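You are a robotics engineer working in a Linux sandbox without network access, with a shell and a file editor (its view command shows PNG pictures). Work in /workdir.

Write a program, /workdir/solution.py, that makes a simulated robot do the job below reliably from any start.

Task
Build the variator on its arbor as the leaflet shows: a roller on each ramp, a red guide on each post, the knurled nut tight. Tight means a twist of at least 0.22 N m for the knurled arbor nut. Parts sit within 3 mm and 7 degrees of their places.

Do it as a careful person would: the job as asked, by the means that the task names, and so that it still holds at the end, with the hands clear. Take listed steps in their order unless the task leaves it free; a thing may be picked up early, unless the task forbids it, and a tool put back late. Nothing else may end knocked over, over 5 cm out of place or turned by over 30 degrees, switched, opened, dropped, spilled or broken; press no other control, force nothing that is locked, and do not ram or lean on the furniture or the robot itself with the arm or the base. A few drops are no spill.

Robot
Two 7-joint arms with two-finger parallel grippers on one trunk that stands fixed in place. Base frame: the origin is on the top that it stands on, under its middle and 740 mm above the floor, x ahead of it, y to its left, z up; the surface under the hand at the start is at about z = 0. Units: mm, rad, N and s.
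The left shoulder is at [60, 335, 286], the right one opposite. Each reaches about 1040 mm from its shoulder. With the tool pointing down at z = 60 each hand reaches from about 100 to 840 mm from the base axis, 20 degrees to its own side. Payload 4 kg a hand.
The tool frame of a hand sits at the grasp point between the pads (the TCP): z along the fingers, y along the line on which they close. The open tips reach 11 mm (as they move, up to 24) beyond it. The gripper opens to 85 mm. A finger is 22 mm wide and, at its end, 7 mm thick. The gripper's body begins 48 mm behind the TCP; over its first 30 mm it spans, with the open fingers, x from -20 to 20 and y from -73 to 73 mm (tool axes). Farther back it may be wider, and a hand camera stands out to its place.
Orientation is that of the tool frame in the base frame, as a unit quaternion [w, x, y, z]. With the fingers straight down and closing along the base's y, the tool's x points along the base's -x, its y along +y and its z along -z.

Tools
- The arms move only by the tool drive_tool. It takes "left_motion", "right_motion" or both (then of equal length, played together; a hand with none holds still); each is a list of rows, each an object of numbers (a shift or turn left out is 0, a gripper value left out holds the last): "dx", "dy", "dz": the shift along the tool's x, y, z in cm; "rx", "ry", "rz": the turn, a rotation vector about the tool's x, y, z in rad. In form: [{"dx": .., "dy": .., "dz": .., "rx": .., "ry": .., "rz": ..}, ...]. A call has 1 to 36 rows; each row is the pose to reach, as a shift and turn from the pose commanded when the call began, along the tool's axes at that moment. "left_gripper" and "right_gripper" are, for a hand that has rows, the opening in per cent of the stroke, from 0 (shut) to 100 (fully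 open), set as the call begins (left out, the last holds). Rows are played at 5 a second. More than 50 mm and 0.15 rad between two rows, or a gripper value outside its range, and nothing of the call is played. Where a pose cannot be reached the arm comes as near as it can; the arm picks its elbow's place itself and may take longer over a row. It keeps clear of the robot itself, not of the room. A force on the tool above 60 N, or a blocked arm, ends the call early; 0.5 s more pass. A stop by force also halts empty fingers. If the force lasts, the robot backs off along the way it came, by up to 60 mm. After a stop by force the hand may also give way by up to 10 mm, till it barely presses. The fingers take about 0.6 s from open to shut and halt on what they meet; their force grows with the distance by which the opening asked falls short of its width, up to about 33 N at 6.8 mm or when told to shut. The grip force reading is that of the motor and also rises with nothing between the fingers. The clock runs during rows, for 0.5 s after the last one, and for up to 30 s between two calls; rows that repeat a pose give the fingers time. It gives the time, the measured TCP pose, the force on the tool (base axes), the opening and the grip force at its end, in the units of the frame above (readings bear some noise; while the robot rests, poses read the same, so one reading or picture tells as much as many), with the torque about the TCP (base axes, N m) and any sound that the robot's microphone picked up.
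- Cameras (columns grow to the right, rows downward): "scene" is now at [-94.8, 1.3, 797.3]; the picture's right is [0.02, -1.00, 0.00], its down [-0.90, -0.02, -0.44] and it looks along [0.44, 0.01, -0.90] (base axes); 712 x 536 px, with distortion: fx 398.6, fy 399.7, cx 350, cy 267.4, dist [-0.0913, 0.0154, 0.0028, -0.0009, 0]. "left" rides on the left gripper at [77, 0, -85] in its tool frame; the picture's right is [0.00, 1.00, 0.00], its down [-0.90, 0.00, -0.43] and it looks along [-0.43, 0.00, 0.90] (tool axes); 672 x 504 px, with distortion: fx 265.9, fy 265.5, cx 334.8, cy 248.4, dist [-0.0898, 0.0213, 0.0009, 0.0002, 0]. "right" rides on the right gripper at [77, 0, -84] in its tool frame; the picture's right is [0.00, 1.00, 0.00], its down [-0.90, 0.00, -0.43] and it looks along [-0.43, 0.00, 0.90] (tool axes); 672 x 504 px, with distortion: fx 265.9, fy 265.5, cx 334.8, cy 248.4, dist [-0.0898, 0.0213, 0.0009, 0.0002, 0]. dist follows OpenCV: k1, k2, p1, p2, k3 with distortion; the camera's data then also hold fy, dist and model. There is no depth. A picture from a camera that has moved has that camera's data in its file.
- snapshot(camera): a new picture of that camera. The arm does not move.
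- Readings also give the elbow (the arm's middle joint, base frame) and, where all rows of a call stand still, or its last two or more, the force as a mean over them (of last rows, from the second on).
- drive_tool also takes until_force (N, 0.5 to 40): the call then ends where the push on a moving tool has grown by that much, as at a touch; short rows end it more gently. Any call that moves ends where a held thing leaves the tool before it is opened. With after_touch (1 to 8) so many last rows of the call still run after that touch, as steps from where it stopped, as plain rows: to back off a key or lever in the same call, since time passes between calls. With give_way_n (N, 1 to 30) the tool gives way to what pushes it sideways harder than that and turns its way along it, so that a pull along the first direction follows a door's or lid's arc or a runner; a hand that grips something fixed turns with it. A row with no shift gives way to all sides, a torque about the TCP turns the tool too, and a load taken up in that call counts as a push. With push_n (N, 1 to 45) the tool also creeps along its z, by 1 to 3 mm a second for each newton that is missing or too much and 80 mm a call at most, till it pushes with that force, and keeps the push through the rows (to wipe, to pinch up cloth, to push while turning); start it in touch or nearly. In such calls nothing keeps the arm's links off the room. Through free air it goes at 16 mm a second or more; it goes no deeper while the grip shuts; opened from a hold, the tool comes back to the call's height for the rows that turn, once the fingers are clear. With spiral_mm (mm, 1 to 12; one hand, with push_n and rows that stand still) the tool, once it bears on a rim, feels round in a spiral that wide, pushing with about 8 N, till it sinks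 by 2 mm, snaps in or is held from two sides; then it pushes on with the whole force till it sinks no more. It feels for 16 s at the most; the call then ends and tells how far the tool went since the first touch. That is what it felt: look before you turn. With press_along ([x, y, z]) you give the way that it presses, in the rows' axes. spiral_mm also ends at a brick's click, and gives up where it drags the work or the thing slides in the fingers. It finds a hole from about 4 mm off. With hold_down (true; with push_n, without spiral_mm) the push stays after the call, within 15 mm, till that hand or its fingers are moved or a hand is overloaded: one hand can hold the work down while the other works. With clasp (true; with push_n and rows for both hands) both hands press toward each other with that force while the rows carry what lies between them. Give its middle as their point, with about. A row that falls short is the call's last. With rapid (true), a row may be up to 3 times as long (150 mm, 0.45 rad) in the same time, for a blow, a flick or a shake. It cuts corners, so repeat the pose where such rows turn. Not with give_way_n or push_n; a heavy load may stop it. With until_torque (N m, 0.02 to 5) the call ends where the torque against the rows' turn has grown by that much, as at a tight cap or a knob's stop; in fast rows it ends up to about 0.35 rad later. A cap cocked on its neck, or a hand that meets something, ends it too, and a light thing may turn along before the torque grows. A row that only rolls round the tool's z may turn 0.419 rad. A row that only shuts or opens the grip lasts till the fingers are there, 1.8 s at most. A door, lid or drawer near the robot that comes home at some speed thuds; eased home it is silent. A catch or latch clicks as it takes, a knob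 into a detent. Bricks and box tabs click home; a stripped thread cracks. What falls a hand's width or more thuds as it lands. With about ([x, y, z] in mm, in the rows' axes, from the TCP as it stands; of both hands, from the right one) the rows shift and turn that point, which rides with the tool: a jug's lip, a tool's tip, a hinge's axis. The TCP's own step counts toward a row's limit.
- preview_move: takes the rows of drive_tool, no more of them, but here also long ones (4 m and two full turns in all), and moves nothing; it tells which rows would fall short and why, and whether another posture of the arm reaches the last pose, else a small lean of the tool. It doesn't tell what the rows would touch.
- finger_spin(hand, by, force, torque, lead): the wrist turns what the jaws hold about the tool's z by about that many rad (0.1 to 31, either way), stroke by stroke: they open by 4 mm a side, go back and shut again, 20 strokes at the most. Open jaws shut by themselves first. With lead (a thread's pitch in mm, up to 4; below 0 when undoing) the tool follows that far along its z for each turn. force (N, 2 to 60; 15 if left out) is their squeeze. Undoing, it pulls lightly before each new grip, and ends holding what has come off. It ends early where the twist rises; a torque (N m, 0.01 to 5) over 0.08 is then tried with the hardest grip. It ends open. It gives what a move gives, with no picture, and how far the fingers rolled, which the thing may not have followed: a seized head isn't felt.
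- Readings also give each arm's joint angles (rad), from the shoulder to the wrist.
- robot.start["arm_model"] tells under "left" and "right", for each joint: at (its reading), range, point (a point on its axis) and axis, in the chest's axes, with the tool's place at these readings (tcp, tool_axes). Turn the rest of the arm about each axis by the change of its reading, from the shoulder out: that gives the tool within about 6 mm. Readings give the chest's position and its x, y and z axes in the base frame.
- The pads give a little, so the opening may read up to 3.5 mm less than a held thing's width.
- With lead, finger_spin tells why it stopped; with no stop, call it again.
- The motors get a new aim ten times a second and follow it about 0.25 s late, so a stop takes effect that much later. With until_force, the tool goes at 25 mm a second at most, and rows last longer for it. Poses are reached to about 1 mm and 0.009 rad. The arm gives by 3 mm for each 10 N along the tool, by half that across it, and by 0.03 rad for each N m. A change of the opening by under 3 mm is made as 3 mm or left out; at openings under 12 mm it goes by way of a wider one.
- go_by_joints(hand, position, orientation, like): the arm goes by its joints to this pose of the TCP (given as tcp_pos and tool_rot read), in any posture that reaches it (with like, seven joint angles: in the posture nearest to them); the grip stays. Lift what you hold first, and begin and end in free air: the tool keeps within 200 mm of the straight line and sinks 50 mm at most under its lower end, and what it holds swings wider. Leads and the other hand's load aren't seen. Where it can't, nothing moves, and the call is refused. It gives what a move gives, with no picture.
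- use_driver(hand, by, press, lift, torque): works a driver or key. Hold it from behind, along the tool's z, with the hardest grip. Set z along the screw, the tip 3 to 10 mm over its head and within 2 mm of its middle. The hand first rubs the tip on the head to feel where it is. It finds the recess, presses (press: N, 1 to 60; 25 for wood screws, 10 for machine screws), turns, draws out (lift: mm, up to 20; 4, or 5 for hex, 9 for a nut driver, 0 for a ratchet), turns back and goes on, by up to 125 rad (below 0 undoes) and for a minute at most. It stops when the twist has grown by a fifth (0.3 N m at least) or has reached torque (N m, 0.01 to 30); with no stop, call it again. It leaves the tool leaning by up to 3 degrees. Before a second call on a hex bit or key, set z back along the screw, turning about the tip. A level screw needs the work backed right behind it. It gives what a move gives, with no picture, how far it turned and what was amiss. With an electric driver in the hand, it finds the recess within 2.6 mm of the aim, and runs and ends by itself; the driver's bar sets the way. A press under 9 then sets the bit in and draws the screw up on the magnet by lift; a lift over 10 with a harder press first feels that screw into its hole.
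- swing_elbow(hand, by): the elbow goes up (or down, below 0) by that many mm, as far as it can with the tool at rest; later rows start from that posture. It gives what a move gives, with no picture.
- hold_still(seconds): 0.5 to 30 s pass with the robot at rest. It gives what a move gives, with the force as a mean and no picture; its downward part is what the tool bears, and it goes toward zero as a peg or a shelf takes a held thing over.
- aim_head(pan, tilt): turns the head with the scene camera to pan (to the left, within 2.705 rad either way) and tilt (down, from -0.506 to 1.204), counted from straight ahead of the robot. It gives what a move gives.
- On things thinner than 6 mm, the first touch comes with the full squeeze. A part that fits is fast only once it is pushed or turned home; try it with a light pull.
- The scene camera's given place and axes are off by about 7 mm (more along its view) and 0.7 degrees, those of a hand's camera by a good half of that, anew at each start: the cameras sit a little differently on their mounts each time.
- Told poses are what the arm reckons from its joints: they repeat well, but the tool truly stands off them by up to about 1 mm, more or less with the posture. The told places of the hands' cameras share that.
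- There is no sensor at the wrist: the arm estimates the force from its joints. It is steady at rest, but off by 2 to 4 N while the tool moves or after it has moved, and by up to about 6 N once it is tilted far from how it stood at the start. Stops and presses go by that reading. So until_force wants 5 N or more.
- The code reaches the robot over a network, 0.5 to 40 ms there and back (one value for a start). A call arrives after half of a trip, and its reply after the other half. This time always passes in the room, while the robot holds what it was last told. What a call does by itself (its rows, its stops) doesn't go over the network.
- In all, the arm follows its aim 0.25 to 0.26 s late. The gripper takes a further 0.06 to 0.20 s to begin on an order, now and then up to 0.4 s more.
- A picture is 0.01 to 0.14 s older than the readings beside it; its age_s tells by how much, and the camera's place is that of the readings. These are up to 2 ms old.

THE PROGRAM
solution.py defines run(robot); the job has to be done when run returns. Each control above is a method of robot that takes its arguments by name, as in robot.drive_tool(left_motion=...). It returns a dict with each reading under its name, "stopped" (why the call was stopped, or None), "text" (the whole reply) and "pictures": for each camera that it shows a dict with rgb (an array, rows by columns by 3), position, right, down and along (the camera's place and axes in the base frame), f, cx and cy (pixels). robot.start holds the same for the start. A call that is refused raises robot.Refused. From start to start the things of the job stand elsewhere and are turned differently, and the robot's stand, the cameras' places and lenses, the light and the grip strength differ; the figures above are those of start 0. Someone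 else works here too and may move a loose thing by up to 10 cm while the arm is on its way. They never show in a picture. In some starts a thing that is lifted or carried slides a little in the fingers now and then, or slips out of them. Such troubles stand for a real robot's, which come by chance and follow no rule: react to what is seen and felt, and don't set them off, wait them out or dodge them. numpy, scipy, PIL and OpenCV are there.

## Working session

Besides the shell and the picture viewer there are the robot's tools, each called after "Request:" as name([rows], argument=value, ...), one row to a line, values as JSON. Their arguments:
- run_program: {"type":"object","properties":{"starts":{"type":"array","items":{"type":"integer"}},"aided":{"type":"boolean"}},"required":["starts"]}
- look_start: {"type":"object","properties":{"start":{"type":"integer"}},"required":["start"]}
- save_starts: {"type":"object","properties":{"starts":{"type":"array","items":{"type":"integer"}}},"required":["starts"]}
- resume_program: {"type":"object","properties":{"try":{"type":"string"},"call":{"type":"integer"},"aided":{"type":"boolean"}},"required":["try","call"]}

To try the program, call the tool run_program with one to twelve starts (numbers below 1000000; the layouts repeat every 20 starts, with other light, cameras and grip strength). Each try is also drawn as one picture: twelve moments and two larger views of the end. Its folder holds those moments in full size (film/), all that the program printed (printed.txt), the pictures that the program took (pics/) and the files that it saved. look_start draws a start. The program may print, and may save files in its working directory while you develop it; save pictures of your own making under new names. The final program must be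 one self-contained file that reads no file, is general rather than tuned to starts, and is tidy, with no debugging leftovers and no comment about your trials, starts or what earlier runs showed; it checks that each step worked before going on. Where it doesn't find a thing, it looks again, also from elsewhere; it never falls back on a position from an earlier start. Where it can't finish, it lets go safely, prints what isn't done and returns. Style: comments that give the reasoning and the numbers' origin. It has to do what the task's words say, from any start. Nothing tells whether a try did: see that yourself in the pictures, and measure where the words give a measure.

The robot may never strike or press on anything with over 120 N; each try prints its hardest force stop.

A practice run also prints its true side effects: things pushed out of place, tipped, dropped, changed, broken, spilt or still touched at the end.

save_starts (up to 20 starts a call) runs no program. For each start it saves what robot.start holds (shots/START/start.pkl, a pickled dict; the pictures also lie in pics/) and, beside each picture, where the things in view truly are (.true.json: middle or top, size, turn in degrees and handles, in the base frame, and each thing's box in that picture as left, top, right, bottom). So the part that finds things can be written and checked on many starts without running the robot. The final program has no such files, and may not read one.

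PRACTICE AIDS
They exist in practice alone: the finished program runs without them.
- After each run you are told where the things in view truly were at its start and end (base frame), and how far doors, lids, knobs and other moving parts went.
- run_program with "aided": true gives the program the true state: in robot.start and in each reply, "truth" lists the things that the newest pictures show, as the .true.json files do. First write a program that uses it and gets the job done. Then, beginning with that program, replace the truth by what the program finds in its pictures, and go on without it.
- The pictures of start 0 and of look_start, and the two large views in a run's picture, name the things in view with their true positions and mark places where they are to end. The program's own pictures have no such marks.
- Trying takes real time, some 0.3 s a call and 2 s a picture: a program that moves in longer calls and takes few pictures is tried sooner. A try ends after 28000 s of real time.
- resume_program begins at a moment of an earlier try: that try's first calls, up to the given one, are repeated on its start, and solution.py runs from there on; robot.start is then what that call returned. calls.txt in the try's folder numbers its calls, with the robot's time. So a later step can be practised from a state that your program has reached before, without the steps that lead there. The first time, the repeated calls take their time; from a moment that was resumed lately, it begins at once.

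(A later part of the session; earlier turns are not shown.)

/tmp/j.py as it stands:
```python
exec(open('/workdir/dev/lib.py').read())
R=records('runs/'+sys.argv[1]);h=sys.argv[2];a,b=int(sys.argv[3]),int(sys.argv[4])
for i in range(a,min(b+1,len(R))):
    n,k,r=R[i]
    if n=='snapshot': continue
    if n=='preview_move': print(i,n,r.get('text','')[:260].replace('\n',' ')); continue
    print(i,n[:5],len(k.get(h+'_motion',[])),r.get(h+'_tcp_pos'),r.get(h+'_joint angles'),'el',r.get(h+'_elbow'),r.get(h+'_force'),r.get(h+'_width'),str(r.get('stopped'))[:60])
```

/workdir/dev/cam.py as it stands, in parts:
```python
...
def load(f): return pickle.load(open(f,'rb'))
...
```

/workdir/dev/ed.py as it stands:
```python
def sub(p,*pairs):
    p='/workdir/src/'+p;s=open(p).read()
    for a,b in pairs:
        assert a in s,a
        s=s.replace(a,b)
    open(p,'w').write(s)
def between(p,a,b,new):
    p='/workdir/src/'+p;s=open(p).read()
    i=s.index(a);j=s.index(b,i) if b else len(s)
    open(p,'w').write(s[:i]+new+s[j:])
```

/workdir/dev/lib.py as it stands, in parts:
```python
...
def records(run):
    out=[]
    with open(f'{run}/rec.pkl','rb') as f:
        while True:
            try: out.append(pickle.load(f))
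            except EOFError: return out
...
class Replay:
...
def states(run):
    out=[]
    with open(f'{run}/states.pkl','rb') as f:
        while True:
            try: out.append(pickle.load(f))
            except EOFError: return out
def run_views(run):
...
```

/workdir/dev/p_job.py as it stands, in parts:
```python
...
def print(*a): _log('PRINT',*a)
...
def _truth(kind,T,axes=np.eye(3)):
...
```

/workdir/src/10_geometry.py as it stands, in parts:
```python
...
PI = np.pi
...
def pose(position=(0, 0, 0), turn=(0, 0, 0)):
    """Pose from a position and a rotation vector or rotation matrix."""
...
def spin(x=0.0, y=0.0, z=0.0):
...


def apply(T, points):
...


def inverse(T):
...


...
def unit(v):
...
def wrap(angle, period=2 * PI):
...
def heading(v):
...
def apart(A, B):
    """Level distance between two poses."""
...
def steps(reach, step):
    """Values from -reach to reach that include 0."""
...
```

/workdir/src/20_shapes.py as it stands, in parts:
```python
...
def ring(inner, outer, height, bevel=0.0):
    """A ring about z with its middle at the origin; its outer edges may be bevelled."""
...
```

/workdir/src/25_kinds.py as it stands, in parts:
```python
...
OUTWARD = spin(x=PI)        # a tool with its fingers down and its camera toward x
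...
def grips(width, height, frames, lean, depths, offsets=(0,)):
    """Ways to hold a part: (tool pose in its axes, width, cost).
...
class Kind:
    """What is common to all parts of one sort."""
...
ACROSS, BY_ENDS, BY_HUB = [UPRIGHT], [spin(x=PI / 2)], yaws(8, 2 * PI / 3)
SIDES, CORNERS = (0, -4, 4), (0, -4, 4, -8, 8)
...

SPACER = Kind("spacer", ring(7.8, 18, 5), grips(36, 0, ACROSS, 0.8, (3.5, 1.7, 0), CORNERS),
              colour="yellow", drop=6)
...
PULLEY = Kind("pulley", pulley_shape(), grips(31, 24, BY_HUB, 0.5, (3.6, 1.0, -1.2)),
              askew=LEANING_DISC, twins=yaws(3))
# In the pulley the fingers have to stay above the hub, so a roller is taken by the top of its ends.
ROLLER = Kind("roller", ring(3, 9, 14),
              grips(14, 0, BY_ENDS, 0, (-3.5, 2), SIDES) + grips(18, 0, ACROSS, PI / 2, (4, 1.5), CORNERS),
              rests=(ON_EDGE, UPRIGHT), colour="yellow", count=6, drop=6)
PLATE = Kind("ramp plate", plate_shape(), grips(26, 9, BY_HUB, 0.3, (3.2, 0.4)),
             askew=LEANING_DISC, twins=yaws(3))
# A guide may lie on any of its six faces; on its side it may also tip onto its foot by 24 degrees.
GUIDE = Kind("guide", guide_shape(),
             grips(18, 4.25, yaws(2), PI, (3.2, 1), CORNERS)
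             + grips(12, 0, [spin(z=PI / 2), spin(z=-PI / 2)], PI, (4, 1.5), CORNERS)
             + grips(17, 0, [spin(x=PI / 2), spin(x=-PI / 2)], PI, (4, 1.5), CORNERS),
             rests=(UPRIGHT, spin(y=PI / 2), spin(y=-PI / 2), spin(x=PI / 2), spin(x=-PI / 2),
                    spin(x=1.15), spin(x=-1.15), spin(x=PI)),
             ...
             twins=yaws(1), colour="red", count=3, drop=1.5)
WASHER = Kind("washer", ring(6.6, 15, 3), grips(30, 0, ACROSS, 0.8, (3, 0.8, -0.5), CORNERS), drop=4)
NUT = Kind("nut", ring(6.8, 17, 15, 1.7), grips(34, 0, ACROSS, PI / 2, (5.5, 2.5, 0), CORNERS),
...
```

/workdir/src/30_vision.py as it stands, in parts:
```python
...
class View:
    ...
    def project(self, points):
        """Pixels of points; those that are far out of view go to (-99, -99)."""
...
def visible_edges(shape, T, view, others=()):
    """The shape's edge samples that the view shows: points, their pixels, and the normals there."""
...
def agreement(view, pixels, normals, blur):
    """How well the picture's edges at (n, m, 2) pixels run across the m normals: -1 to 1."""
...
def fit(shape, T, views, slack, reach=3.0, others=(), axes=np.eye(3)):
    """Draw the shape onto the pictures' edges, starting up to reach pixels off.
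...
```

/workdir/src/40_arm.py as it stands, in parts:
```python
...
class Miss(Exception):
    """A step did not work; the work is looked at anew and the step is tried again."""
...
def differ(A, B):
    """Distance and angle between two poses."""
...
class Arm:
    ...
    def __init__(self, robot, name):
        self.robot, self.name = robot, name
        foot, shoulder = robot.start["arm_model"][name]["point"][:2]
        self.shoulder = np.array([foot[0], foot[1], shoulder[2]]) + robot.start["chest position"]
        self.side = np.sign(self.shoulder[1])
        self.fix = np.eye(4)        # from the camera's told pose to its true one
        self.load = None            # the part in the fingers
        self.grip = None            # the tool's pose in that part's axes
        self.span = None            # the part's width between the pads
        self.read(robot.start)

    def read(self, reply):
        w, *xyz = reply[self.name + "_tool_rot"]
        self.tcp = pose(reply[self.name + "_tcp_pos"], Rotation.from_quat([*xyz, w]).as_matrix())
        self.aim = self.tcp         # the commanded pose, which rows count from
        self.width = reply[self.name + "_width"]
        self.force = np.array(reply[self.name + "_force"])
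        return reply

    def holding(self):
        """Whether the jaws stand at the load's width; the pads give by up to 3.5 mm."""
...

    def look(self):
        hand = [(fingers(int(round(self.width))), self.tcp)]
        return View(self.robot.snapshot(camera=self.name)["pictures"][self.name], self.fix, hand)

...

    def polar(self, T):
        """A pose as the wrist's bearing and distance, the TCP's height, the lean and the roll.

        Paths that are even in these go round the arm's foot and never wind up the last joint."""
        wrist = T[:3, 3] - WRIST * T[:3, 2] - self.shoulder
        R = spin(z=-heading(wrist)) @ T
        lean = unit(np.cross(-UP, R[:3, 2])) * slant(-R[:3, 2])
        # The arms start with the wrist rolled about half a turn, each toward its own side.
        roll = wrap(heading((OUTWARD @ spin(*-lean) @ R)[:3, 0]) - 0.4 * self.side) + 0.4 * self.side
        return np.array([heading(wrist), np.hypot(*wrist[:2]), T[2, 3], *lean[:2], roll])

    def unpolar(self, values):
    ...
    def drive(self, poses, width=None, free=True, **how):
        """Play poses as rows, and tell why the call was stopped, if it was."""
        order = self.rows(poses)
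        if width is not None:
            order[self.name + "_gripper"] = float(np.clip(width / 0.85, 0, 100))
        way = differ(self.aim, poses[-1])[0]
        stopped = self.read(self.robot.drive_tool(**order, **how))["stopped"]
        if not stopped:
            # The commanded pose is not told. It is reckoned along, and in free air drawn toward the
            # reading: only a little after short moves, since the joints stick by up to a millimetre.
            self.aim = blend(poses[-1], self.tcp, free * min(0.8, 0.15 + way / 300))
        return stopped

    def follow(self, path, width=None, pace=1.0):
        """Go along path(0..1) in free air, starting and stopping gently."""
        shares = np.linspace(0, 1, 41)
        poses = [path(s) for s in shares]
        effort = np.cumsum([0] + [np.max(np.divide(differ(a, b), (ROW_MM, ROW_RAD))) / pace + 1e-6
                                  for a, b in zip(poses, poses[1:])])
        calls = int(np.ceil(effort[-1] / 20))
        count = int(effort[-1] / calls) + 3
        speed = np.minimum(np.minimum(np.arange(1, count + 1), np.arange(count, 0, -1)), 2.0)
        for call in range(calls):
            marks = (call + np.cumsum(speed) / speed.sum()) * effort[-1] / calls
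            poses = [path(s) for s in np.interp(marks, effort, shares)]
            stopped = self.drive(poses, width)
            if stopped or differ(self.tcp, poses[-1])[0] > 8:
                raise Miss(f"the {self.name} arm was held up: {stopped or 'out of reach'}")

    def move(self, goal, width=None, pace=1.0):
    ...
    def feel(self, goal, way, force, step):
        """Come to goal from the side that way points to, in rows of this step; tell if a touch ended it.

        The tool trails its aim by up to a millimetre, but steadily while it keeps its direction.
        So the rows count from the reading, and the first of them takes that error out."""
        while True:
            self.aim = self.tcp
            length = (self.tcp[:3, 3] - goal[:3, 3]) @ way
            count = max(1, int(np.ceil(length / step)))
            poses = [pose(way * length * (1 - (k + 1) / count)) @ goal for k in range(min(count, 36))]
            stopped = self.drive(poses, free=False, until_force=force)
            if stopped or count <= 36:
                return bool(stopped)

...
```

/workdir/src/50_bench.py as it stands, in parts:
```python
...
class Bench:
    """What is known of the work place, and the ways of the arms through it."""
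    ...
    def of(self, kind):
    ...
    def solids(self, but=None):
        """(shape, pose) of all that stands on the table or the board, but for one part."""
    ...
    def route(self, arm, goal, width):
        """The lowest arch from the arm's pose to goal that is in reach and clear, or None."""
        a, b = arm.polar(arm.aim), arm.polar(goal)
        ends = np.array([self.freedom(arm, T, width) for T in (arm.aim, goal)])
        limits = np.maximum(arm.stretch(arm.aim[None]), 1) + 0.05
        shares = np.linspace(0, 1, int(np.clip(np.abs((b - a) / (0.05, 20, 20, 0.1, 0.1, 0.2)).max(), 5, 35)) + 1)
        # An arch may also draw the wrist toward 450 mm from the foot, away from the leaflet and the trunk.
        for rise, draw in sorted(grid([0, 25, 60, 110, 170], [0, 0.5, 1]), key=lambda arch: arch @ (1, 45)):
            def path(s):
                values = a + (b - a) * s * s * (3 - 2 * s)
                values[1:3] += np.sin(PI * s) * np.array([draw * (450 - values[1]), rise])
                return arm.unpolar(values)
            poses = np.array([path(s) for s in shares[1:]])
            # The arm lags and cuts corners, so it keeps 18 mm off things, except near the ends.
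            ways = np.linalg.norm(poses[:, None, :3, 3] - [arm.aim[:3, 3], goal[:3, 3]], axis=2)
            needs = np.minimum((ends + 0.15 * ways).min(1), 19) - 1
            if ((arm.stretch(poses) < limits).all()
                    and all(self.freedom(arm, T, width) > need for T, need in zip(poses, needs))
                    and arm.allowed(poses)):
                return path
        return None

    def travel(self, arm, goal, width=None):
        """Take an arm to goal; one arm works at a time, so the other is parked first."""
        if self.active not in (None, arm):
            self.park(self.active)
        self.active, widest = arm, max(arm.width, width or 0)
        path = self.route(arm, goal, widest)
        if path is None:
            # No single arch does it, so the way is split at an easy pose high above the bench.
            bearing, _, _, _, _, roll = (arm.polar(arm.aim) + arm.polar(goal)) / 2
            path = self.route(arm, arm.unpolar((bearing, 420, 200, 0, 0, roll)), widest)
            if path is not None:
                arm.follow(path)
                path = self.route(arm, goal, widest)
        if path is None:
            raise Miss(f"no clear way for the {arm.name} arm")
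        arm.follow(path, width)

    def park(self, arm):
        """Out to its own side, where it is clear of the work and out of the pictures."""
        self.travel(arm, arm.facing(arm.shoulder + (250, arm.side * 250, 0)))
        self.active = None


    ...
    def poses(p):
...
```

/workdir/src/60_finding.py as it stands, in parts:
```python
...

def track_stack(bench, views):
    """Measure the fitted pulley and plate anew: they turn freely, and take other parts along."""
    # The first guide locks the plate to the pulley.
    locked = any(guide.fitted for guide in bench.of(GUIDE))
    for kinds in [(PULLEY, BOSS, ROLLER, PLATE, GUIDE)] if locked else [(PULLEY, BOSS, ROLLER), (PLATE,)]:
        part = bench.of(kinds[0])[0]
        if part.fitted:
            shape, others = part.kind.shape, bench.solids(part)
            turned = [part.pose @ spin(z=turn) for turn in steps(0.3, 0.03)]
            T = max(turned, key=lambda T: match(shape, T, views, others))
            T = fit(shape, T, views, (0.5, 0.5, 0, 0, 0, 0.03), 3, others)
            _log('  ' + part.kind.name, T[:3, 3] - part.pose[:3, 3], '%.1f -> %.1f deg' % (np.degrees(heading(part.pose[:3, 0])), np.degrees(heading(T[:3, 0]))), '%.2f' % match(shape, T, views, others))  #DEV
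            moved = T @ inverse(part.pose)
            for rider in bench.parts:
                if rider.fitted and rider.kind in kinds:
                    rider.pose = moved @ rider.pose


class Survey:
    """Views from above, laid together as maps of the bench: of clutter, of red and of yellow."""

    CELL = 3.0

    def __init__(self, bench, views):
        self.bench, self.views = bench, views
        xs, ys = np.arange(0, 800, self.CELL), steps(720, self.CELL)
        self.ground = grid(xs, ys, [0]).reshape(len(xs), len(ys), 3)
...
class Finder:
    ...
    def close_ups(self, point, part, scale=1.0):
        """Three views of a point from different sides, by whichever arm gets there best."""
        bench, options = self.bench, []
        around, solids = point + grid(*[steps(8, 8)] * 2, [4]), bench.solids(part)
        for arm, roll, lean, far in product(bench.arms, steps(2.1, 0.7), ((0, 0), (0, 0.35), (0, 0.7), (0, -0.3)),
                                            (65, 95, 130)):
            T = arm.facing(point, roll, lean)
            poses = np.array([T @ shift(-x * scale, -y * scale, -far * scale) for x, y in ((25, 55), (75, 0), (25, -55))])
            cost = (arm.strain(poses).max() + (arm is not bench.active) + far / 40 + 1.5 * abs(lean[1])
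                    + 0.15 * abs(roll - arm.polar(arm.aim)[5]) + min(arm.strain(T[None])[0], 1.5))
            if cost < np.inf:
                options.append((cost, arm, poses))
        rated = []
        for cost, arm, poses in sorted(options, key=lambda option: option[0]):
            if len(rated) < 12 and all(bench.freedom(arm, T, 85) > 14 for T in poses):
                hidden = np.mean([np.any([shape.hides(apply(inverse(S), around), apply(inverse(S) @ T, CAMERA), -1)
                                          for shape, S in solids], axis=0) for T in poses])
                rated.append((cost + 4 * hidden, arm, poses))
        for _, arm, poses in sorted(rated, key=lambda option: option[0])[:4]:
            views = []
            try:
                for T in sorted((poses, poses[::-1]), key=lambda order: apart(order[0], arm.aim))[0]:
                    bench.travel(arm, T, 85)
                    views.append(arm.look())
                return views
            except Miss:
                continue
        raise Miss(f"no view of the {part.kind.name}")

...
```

```bash
cd /workdir && python - <<'EOF'
exec(open('/workdir/dev/lib.py').read())
for run,idx in (('017_start16',[0,3,4,660,668,697,706,708,709]),('017_start8',[0,3,4,754,756,758,760]),('017_start5',[0,670,672,674]),('017_start4',[811,813,815,817])):
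    R=records('runs/'+run);b=Bench(Replay('runs/'+run))
    for i in idx:
        if i<len(R) and 'left_tcp_pos' in R[i][2]:
            s=f'{run} {i} {R[i][0]:12s}'
            for a in b.arms: a.read(R[i][2]);s+=f" {a.name} roll {a.polar(a.tcp)[5]:.2f} q {R[i][2][a.name+'_joint angles'][2::2]}"
            print(s)
EOF
python /tmp/j.py 017_start16 right 706 715 | cut -c1-260
```

```text
017_start16 0 start        left roll 2.46 q [-0.258, 0.052, 2.41] right roll -3.00 q [-1.424, 0.674, 2.344]
017_start16 3 drive_tool   left roll -0.00 q [0.641, -0.087, 0.11] right roll -3.00 q [-1.424, 0.674, 2.344]
017_start16 660 drive_tool   left roll -0.01 q [-0.042, 0.012, -0.01] right roll 0.10 q [-0.812, 0.599, -0.614]
017_start16 668 drive_tool   left roll -0.01 q [-0.04, 0.012, -0.01] right roll 2.62 q [0.592, -0.356, -2.302]
017_start16 697 drive_tool   left roll -0.01 q [-0.04, 0.012, -0.01] right roll -0.16 q [-0.119, 0.084, 0.089]
017_start16 708 drive_tool   left roll -0.01 q [-0.038, 0.012, -0.01] right roll 2.63 q [-1.161, 0.785, 2.993]
017_start8 0 start        left roll 2.96 q [-1.002, 0.522, 2.527] right roll -2.74 q [-0.81, 0.244, 2.496]
017_start8 3 drive_tool   left roll 0.00 q [-0.068, 0.012, -0.01] right roll -2.74 q [-0.81, 0.244, 2.496]
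017_start8 754 drive_tool   left roll 0.00 q [0.271, -0.042, 0.054] right roll -0.09 q [-0.66, 0.503, -0.305]
017_start8 756 finger_spin  left roll 0.00 q [0.271, -0.042, 0.054] right roll -2.69 q [0.888, -0.635, -3.068]
017_start8 758 finger_spin  left roll 0.00 q [0.271, -0.042, 0.054] right roll -2.70 q [0.894, -0.642, -3.058]
017_start8 760 finger_spin  left roll 0.00 q [0.271, -0.042, 0.054] right roll 2.25 q [0.456, -0.318, -1.979]
017_start5 0 start        left roll 2.74 q [-0.456, 0.101, 2.644] right roll -2.73 q [-0.799, 0.239, 2.494]
017_start5 670 finger_spin  left roll -0.00 q [0.866, -0.134, 0.175] right roll -2.69 q [0.883, -0.637, -3.067]
017_start5 672 finger_spin  left roll -0.00 q [0.866, -0.134, 0.175] right roll -2.69 q [0.908, -0.653, -3.054]
017_start5 674 finger_spin  left roll -0.00 q [0.864, -0.134, 0.173] right roll 1.33 q [0.257, -0.159, -1.189]
017_start4 811 drive_tool   left roll -0.00 q [0.323, -0.044, 0.056] right roll -0.10 q [0.042, -0.033, 0.129]
017_start4 813 finger_spin  left roll -0.00 q [0.323, -0.044, 0.056] right roll -2.72 q [0.834, -0.616, -3.063]
017_start4 815 finger_spin  left roll -0.00 q [0.323, -0.044, 0.056] right roll -2.72 q [0.84, -0.627, -3.056]
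017_start4 817 finger_spin  left roll -0.00 q [0.323, -0.044, 0.056] right roll 2.13 q [0.424, -0.312, -1.873]
707 drive 1 [359.8, 39.3, 144.0] [0.262, 0.864, -1.129, 1.628, 0.827, 1.194, 2.96] el [368.1, -256.9, 563.0] [-0.4, -1.1, -1.2] 44.3 None
708 drive 6 [360.2, 39.9, 174.6] [0.251, 0.827, -1.161, 1.585, 0.785, 1.257, 2.993] el [357.8, -263.0, 575.1] [0.1, -0.3, -1.0] 44.3 None
709 preview_move right hand would fall short: row 10, 11, 12, 13, 14, 15, 16, 17, 18, 19, 20, 21, 22, 23, 24, 25, 26, 27, 28, 29, 30, 31, 32, 33 (row 10: joint 6, 7 at its end (1 is at the shoulder); short by 14.0 mm and 0.017 rad; another posture of the arm r
710 preview_move right hand would fall short: row 10, 11, 12, 13, 14, 15, 16, 17, 18, 19, 20, 21, 22, 23, 24, 25, 26, 27, 28, 29, 30, 31, 32, 33 (row 10: joint 6, 7 at its end (1 is at the shoulder); short by 14.0 mm and 0.017 rad; another posture of the arm r
711 preview_move right hand would fall short: row 10, 11, 12, 13, 14, 15, 16, 17, 18, 19, 20, 21, 22, 23, 24, 25, 26, 27, 28, 29, 30, 31, 32, 33 (row 10: joint 6, 7 at its end (1 is at the shoulder); short by 19.0 mm and 0.017 rad; another posture of the arm r
712 preview_move right hand would fall short: row 10, 11, 12, 13, 14, 15, 16, 17, 18, 19, 20, 21, 22, 23, 24, 25, 26, 27, 28, 29, 30, 31, 32, 33 (row 10: joint 6, 7 at its end (1 is at the shoulder); short by 14.0 mm and 0.017 rad; another posture of the arm r
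713 preview_move right hand would fall short: row 10, 11, 12, 13, 14, 15, 16, 17, 18, 19, 20, 21, 22, 23, 24, 25, 26, 27, 28, 29, 30, 31, 32, 33 (row 10: joint 6, 7 at its end (1 is at the shoulder); short by 19.0 mm and 0.017 rad; another posture of the arm r
714 preview_move right hand would fall short: row 10, 11, 12, 13, 14, 15, 16, 17, 18, 19, 20, 21, 22, 23, 24, 25, 26, 27, 28, 29, 30, 31, 32, 33 (row 10: joint 6, 7 at its end (1 is at the shoulder); short by 28.0 mm and 0.035 rad; another posture of the arm r
715 preview_move right hand would fall short: row 10, 11, 12, 13, 14, 15, 16, 17, 18, 19, 20, 21, 22, 23, 24, 25, 26, 27, 28, 29, 30, 31, 32, 33 (row 10: joint 6, 7 at its end (1 is at the shoulder); short by 18.0 mm and 0.017 rad; another posture of the arm r
```

```bash
cd /workdir && cp -r src /tmp/src_017 && python - <<'EOF'
exec(open('/workdir/dev/ed.py').read())
# ---- kinds
sub('25_kinds.py',
("grips(36, 0, ACROSS, 0.8, (3.5, 1.7, 0), CORNERS)","grips(36, 0, ACROSS, 0.8, (4.5, 2.5, 0), CORNERS)"),
("""# In the pulley the fingers have to stay above the hub, so a roller is taken by the top of its ends.
ROLLER = Kind("roller", ring(3, 9, 14),
              grips(14, 0, BY_ENDS, 0, (-3.5, 2), SIDES) + grips(18, 0, ACROSS, PI / 2, (4, 1.5), CORNERS),
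""","""# In the pulley the fingers have to stay above the hub, so a roller is taken by the top of its ends.
# The shallowest holds are for one that has fallen into the pulley the wrong way.
ROLLER = Kind("roller", ring(3, 9, 14),
              grips(14, 0, BY_ENDS, 0, (-3.5, 2, -5.5), CORNERS)
              + grips(18, 0, ACROSS, PI / 2, (4, 1.5, -1, -3.2), CORNERS),
"""),
("""WASHER = Kind("washer", ring(6.6, 15, 3), grips(30, 0, ACROSS, 0.8, (3, 0.8, -0.5), CORNERS), drop=4)""",
"""# The pads splay at their very ends and may squeeze a thin part out, so the washer is taken deep.
WASHER = Kind("washer", ring(6.6, 15, 3), grips(30, 0, ACROSS, 0.8, (6, 4, 2, 0), CORNERS), drop=4)"""))
# ---- arm
sub('40_arm.py',
("""        self.span = None            # the part's width between the pads
""","""        self.span = None            # the part's width between the pads
        self.barred = []            # poses that it could not get to
"""),
("""        self.force = np.array(reply[self.name + "_force"])
""","""        self.force = np.array(reply[self.name + "_force"])  #DEV
        self.wound = self.side * reply[self.name + "_joint angles"][6]      # about the tool's roll
"""),
("def polar(self, T):","def polar(self, T, wound=0.0):"),
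("""        # The arms start with the wrist rolled about half a turn, each toward its own side.
        roll = wrap(heading((OUTWARD @ spin(*-lean) @ R)[:3, 0]) - 0.4 * self.side) + 0.4 * self.side
        return np.array([heading(wrist), np.hypot(*wrist[:2]), T[2, 3], *lean[:2], roll])
""","""        roll = wound + wrap(heading((OUTWARD @ spin(*-lean) @ R)[:3, 0]) - wound)
        return np.array([heading(wrist), np.hypot(*wrist[:2]), T[2, 3], *lean[:2], roll])

    @property
    def posture(self):
        \"\"\"The present pose in those terms. The last joint tells which way round a roll near half a turn is.\"\"\"
        return self.polar(self.aim, self.wound)
"""),
("""        if not stopped:
            # The commanded""","""        if not stopped and differ(self.tcp, poses[-1])[0] > 8:
            stopped = "it fell short"
        if not stopped:
            # The commanded"""),
("""            if stopped or differ(self.tcp, poses[-1])[0] > 8:
                raise Miss(f"the {self.name} arm was held up: {stopped or 'out of reach'}")
""","""            self.check_grip()
            if stopped:
                self.barred.append(path(1))
                raise Miss(f"the {self.name} arm was held up: {stopped}")
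"""),
("""            stopped = self.drive(poses, free=False, until_force=force)
""","""            stopped = self.drive(poses, free=False, until_force=force)
            self.check_grip()
"""),
("""    def look(self):
""","""    def check_grip(self):
        if self.load and not self.holding():
            raise Miss(f"the {self.load.kind.name} has slipped out of the fingers")

    def look(self):
"""))
# ---- bench
sub('50_bench.py',
("a, b = arm.polar(arm.aim), arm.polar(goal)","a, b = arm.posture, arm.polar(goal)"),
("(arm.polar(arm.aim) + arm.polar(goal)) / 2","(arm.posture + arm.polar(goal)) / 2"),
("""        if path is None:
            raise Miss(f"no clear way""","""        if path is None:
            arm.barred.append(goal)
            raise Miss(f"no clear way"""),
("(250, arm.side * 250, 0)","(170, arm.side * 250, 0)"))
sub('60_finding.py',("arm.polar(arm.aim)[5]","arm.posture[5]"))
between('60_finding.py','def track_stack','class Survey','''def track_stack(bench, views, newcomer=None):
    """Measure the fitted pulley and plate anew: they turn freely, and take other parts along."""
    riders = [part for part in bench.parts if part.kind in (PULLEY, ROLLER, PLATE, GUIDE)
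              and (part.fitted or part is newcomer)]
    if not bench.of(PULLEY)[0].fitted:
        return
    # A post's edges alone can be mixed up with those of its notch, so all riders are first turned as one.
    turns = steps(0.3, 0.01)
    about = [bench.arbor @ spin(z=turn) @ inverse(bench.arbor) for turn in turns]
    votes = np.zeros(len(turns))
    for part, view in product(riders, views):
        points, _, normals = visible_edges(part.kind.shape, part.pose, view, bench.solids(part))
        if len(points):
            pixels = view.project(np.array([apply(T, points) for T in about]))
            votes += agreement(view, pixels, normals, 0.8).sum(1)
    moved = about[votes.argmax()]
    _log('  turn %.1f' % np.degrees(turns[votes.argmax()]))  #DEV
    for part in riders:
        part.pose = moved @ part.pose
    for kind, carried in ((PULLEY, (PULLEY, ROLLER)), (PLATE, (PLATE, GUIDE))):
        part = bench.of(kind)[0]
        if part.fitted:
            T = fit(kind.shape, part.pose, views, (0.5, 0.5, 0, 0, 0, 0.02), 2.5, bench.solids(part))
            _log('  ' + kind.name, T[:3, 3] - part.pose[:3, 3], '%.1f -> %.1f deg' % (np.degrees(heading(part.pose[:3, 0])), np.degrees(heading(T[:3, 0]))), _truth(kind, T))  #DEV
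            moved = T @ inverse(part.pose)
            for rider in riders:
                if rider.kind in carried:
                    rider.pose = moved @ rider.pose


''')
EOF
cat > /tmp/tt.py <<'EOF'
exec(open('/workdir/dev/lib.py').read())
_log=lambda *a:0;_truth=lambda *a:''
from multiprocessing import Pool
def one(run):
    rng=np.random.default_rng(1);R=records(run);S=states(run);V=run_views(run);out=[]
    for st,nx in zip(S,S[1:]):
        k=sum(p[1] for p in st['parts'])
        if not 3<=k<=13: continue
        for n,v in V.items():
            if not(st['n']<n<nx['n']) or v.cam=='scene': continue
            tcp=v.hand[0][1]
            if apart(tcp,st['arbor'])>60 or not 120<tcp[2,3]<175 or R[n+1][0]!='drive_tool' or (k==9 and tcp[2,3]<145): continue
            tr=R[n-1][2].get('truth') or []
            py=[x['yaw'] for x in tr if 'pulley' in x['name']];ly=[x['yaw'] for x in tr if 'plate' in x['name']]
            if not py: continue
            b=Bench(Replay.__new__(Replay)) if 0 else B(run)
            b.arbor,b.board,b.leaflet=st['arbor'],st['board'],st['leaflet']
            d=rng.choice([0,0,.05,-.05,.12,-.12,.2,-.2])
            cur=heading(st['parts'][2][0][:3,0]);want=np.radians(py[0]+90)
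            M=b.arbor@spin(z=wrap(want-cur,2*PI/3)+d)@inverse(b.arbor)
            for p,(T,f,_) in zip(b.parts,st['parts']):
                p.fitted=f;p.pose=None if T is None else (M@T if f else T)
            track_stack(b,[v])
            e=np.degrees(wrap(heading(b.of(PULLEY)[0].pose[:3,0])-want,2*PI/3))
            e2=np.degrees(wrap(heading(b.of(PLATE)[0].pose[:3,0])-np.radians(ly[0]+90),2*PI/3)) if k>9 else 0
            out.append((run[5:],n,k,d,round(e,1),round(e2,1)))
    return out
_c={}
def B(run):
    if run not in _c: _c[run]=Replay(run)
    return Bench(_c[run])
runs=['runs/017_start%d'%s for s in(0,2,4,5,7,8,11,16,17)]+['runs/016_start%d'%s for s in(1,3,6)]
with Pool(6) as p: out=sum(p.map(one,runs),[])
for lo,hi in((3,9),(10,13)):
    E=np.array([o[4:] for o in out if lo<=o[2]<=hi]);print(len(E),'rms',np.sqrt((E**2).mean(0)),'mean',E.mean(0))
print([o for o in out if max(abs(o[4]),abs(o[5]))>1.6])
EOF
nproc; time python /tmp/tt.py
```

```text
2
105 rms [1.29 0.  ] mean [0.06 0.  ]
77 rms [3.65 3.69] mean [1.07 1.17]
[('017_start0', 511, np.int64(10), np.float64(0.2), np.float64(6.8), np.float64(6.2)), ('017_start0', 552, np.int64(11), np.float64(0.2), np.float64(6.6), np.float64(6.3)), ('017_start0', 574, np.int64(11), np.float64(0.2), np.float64(5.9), np.float64(8.0)), ('017_start0', 576, np.int64(11), np.float64(0.2), np.float64(13.7), np.float64(12.6)), ('017_start0', 580, np.int64(11), np.float64(0.2), np.float64(5.7), np.float64(6.7)), ('017_start0', 586, np.int64(11), np.float64(0.2), np.float64(9.2), np.float64(9.6)), ('017_start0', 594, np.int64(11), np.float64(0.2), np.float64(14.4), np.float64(13.2)), ('017_start0', 610, np.int64(11), np.float64(-0.2), np.float64(-7.3), np.float64(-8.0)), ('017_start2', 546, np.int64(10), np.float64(0.2), np.float64(8.0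), np.float64(9.8)), ('017_start4', 500, np.int64(9), np.float64(0.2), np.float64(12.7), 0), ('017_start4', 684, np.int64(11), np.float64(0.2), np.float64(6.6), np.float64(5.6)), ('017_start5', 555, np.int64(11), np.float64(0.05), np.float64(0.5), np.float64(-2.0)), ('017_start5', 557, np.int64(11), np.float64(0.2), np.float64(11.5), np.float64(11.0)), ('016_start3', 676, 12, np.float64(0.2), np.float64(6.7), np.float64(6.4)), ('016_start3', 713, 13, np.float64(0.05), np.float64(-3.5), np.float64(-0.0)), ('016_start3', 717, 13, np.float64(0.2), np.float64(5.5), np.float64(8.1))]
real	0m49.286s
user	1m23.386s
sys	0m7.203s
```

```bash
cd /workdir && grep -n "def track_stack" -A34 src/60_finding.py | head -40 && python - <<'EOF'
exec(open('/workdir/dev/ed.py').read())
sub('60_finding.py',
("""        if len(points):
            pixels = view.project(np.array([apply(T, points) for T in about]))
            votes += agreement(view, pixels, normals, 0.8).sum(1)
    moved = about[votes.argmax()]
""","""        pixels = view.project(np.array([apply(T, points) for T in about]))
        # Only edges that a turn carries across themselves have a say; the rims do not.
        telling = np.abs((unit(pixels[len(turns) // 2 + 1] - pixels[len(turns) // 2]) * normals).sum(1)) > 0.5
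        if telling.any():
            votes += agreement(view, pixels[:, telling], normals[telling], 0.8).sum(1)
    votes *= 1 - np.abs(turns)          # in doubt, the smaller turn
    moved = about[votes.argmax()]
"""))
EOF
time python /tmp/tt.py | sed 's/np.float64//g; s/np.int64//g'
```

```text
62:def track_stack(bench, views, newcomer=None):
63-    """Measure the fitted pulley and plate anew: they turn freely, and take other parts along."""
64-    riders = [part for part in bench.parts if part.kind in (PULLEY, ROLLER, PLATE, GUIDE)
65-              and (part.fitted or part is newcomer)]
66-    if not bench.of(PULLEY)[0].fitted:
67-        return
68-    # A post's edges alone can be mixed up with those of its notch, so all riders are first turned as one.
69-    turns = steps(0.3, 0.01)
70-    about = [bench.arbor @ spin(z=turn) @ inverse(bench.arbor) for turn in turns]
71-    votes = np.zeros(len(turns))
72-    for part, view in product(riders, views):
73-        points, _, normals = visible_edges(part.kind.shape, part.pose, view, bench.solids(part))
74-        if len(points):
75-            pixels = view.project(np.array([apply(T, points) for T in about]))
76-            votes += agreement(view, pixels, normals, 0.8).sum(1)
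77-    moved = about[votes.argmax()]
78-    _log('  turn %.1f' % np.degrees(turns[votes.argmax()]))  #DEV
79-    for part in riders:
80-        part.pose = moved @ part.pose
81-    for kind, carried in ((PULLEY, (PULLEY, ROLLER)), (PLATE, (PLATE, GUIDE))):
82-        part = bench.of(kind)[0]
83-        if part.fitted:
84-            T = fit(kind.shape, part.pose, views, (0.5, 0.5, 0, 0, 0, 0.02), 2.5, bench.solids(part))
85-            _log('  ' + kind.name, T[:3, 3] - part.pose[:3, 3], '%.1f -> %.1f deg' % (np.degrees(heading(part.pose[:3, 0])), np.degrees(heading(T[:3, 0]))), _truth(kind, T))  #DEV
86-            moved = T @ inverse(part.pose)
87-            for rider in riders:
88-                if rider.kind in carried:
89-                    rider.pose = moved @ rider.pose
90-
91-
92-class Survey:
93-    """Views from above, laid together as maps of the bench: of clutter, of red and of yellow."""
94-
95-    CELL = 3.0
96-
Still running in the background as job /tmp/bash_jobs.1000/847f582f2d70 (pid 5489).
```

```bash
cat /tmp/bash_jobs.1000/847f582f2d70/stdout | tail -5; cat /tmp/bash_jobs.1000/847f582f2d70/stderr | tail; ps aux --sort=-%mem | head -12 | cut -c1-160; free -m
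```

```text
92-class Survey:
93-    """Views from above, laid together as maps of the bench: of clutter, of red and of yellow."""
94-
95-    CELL = 3.0
96-
USER       PID %CPU %MEM    VSZ   RSS TTY      STAT START   TIME COMMAND
root         1  0.4  0.3  65928 13948 ?        S<Ll Jan01   1:23 /process_api --firecracker-init --addr 0.0.0.0:2024 --max-ws-buffer-size 32768 --block-local-co
agent     5632  0.0  0.1   7112  4236 ?        R    03:18   0:00 ps aux --sort=-%mem
agent      450  0.0  0.0   6088  3604 ?        Ss   Jan01   0:00 bash /dev/fd/3
               total        used        free      shared  buff/cache   available
Mem:            3984        3461         590          13         113         523
Swap:              0           0           0
```

```bash
kill -- -$(cat /tmp/bash_jobs.1000/847f582f2d70/pid); sleep 1; cd /workdir && sed -i 's/with Pool(6) as p: out=sum(p.map(one,runs),\[\])/with Pool(2,maxtasksperchild=1) as p: out=sum(p.map(one,runs,1),[])/' /tmp/tt.py && time timeout 300 python /tmp/tt.py | sed 's/np.float64//g; s/np.int64//g'
```

```text
105 rms [0.37 0.  ] mean [-0.07  0.  ]
77 rms [1.23 1.14] mean [-0.01  0.06]
[('017_start0', 552, (11), (0.2), (6.2), (6.0)), ('017_start5', 555, (11), (0.05), (0.5), (-2.0)), ('016_start3', 676, 12, (0.2), (6.7), (6.4)), ('016_start3', 713, 13, (0.05), (-3.5), (-0.0)), ('016_start3', 717, 13, (0.2), (-3.1), (-1.1))]
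real	0m44.793s
user	1m16.579s
sys	0m6.439s
```

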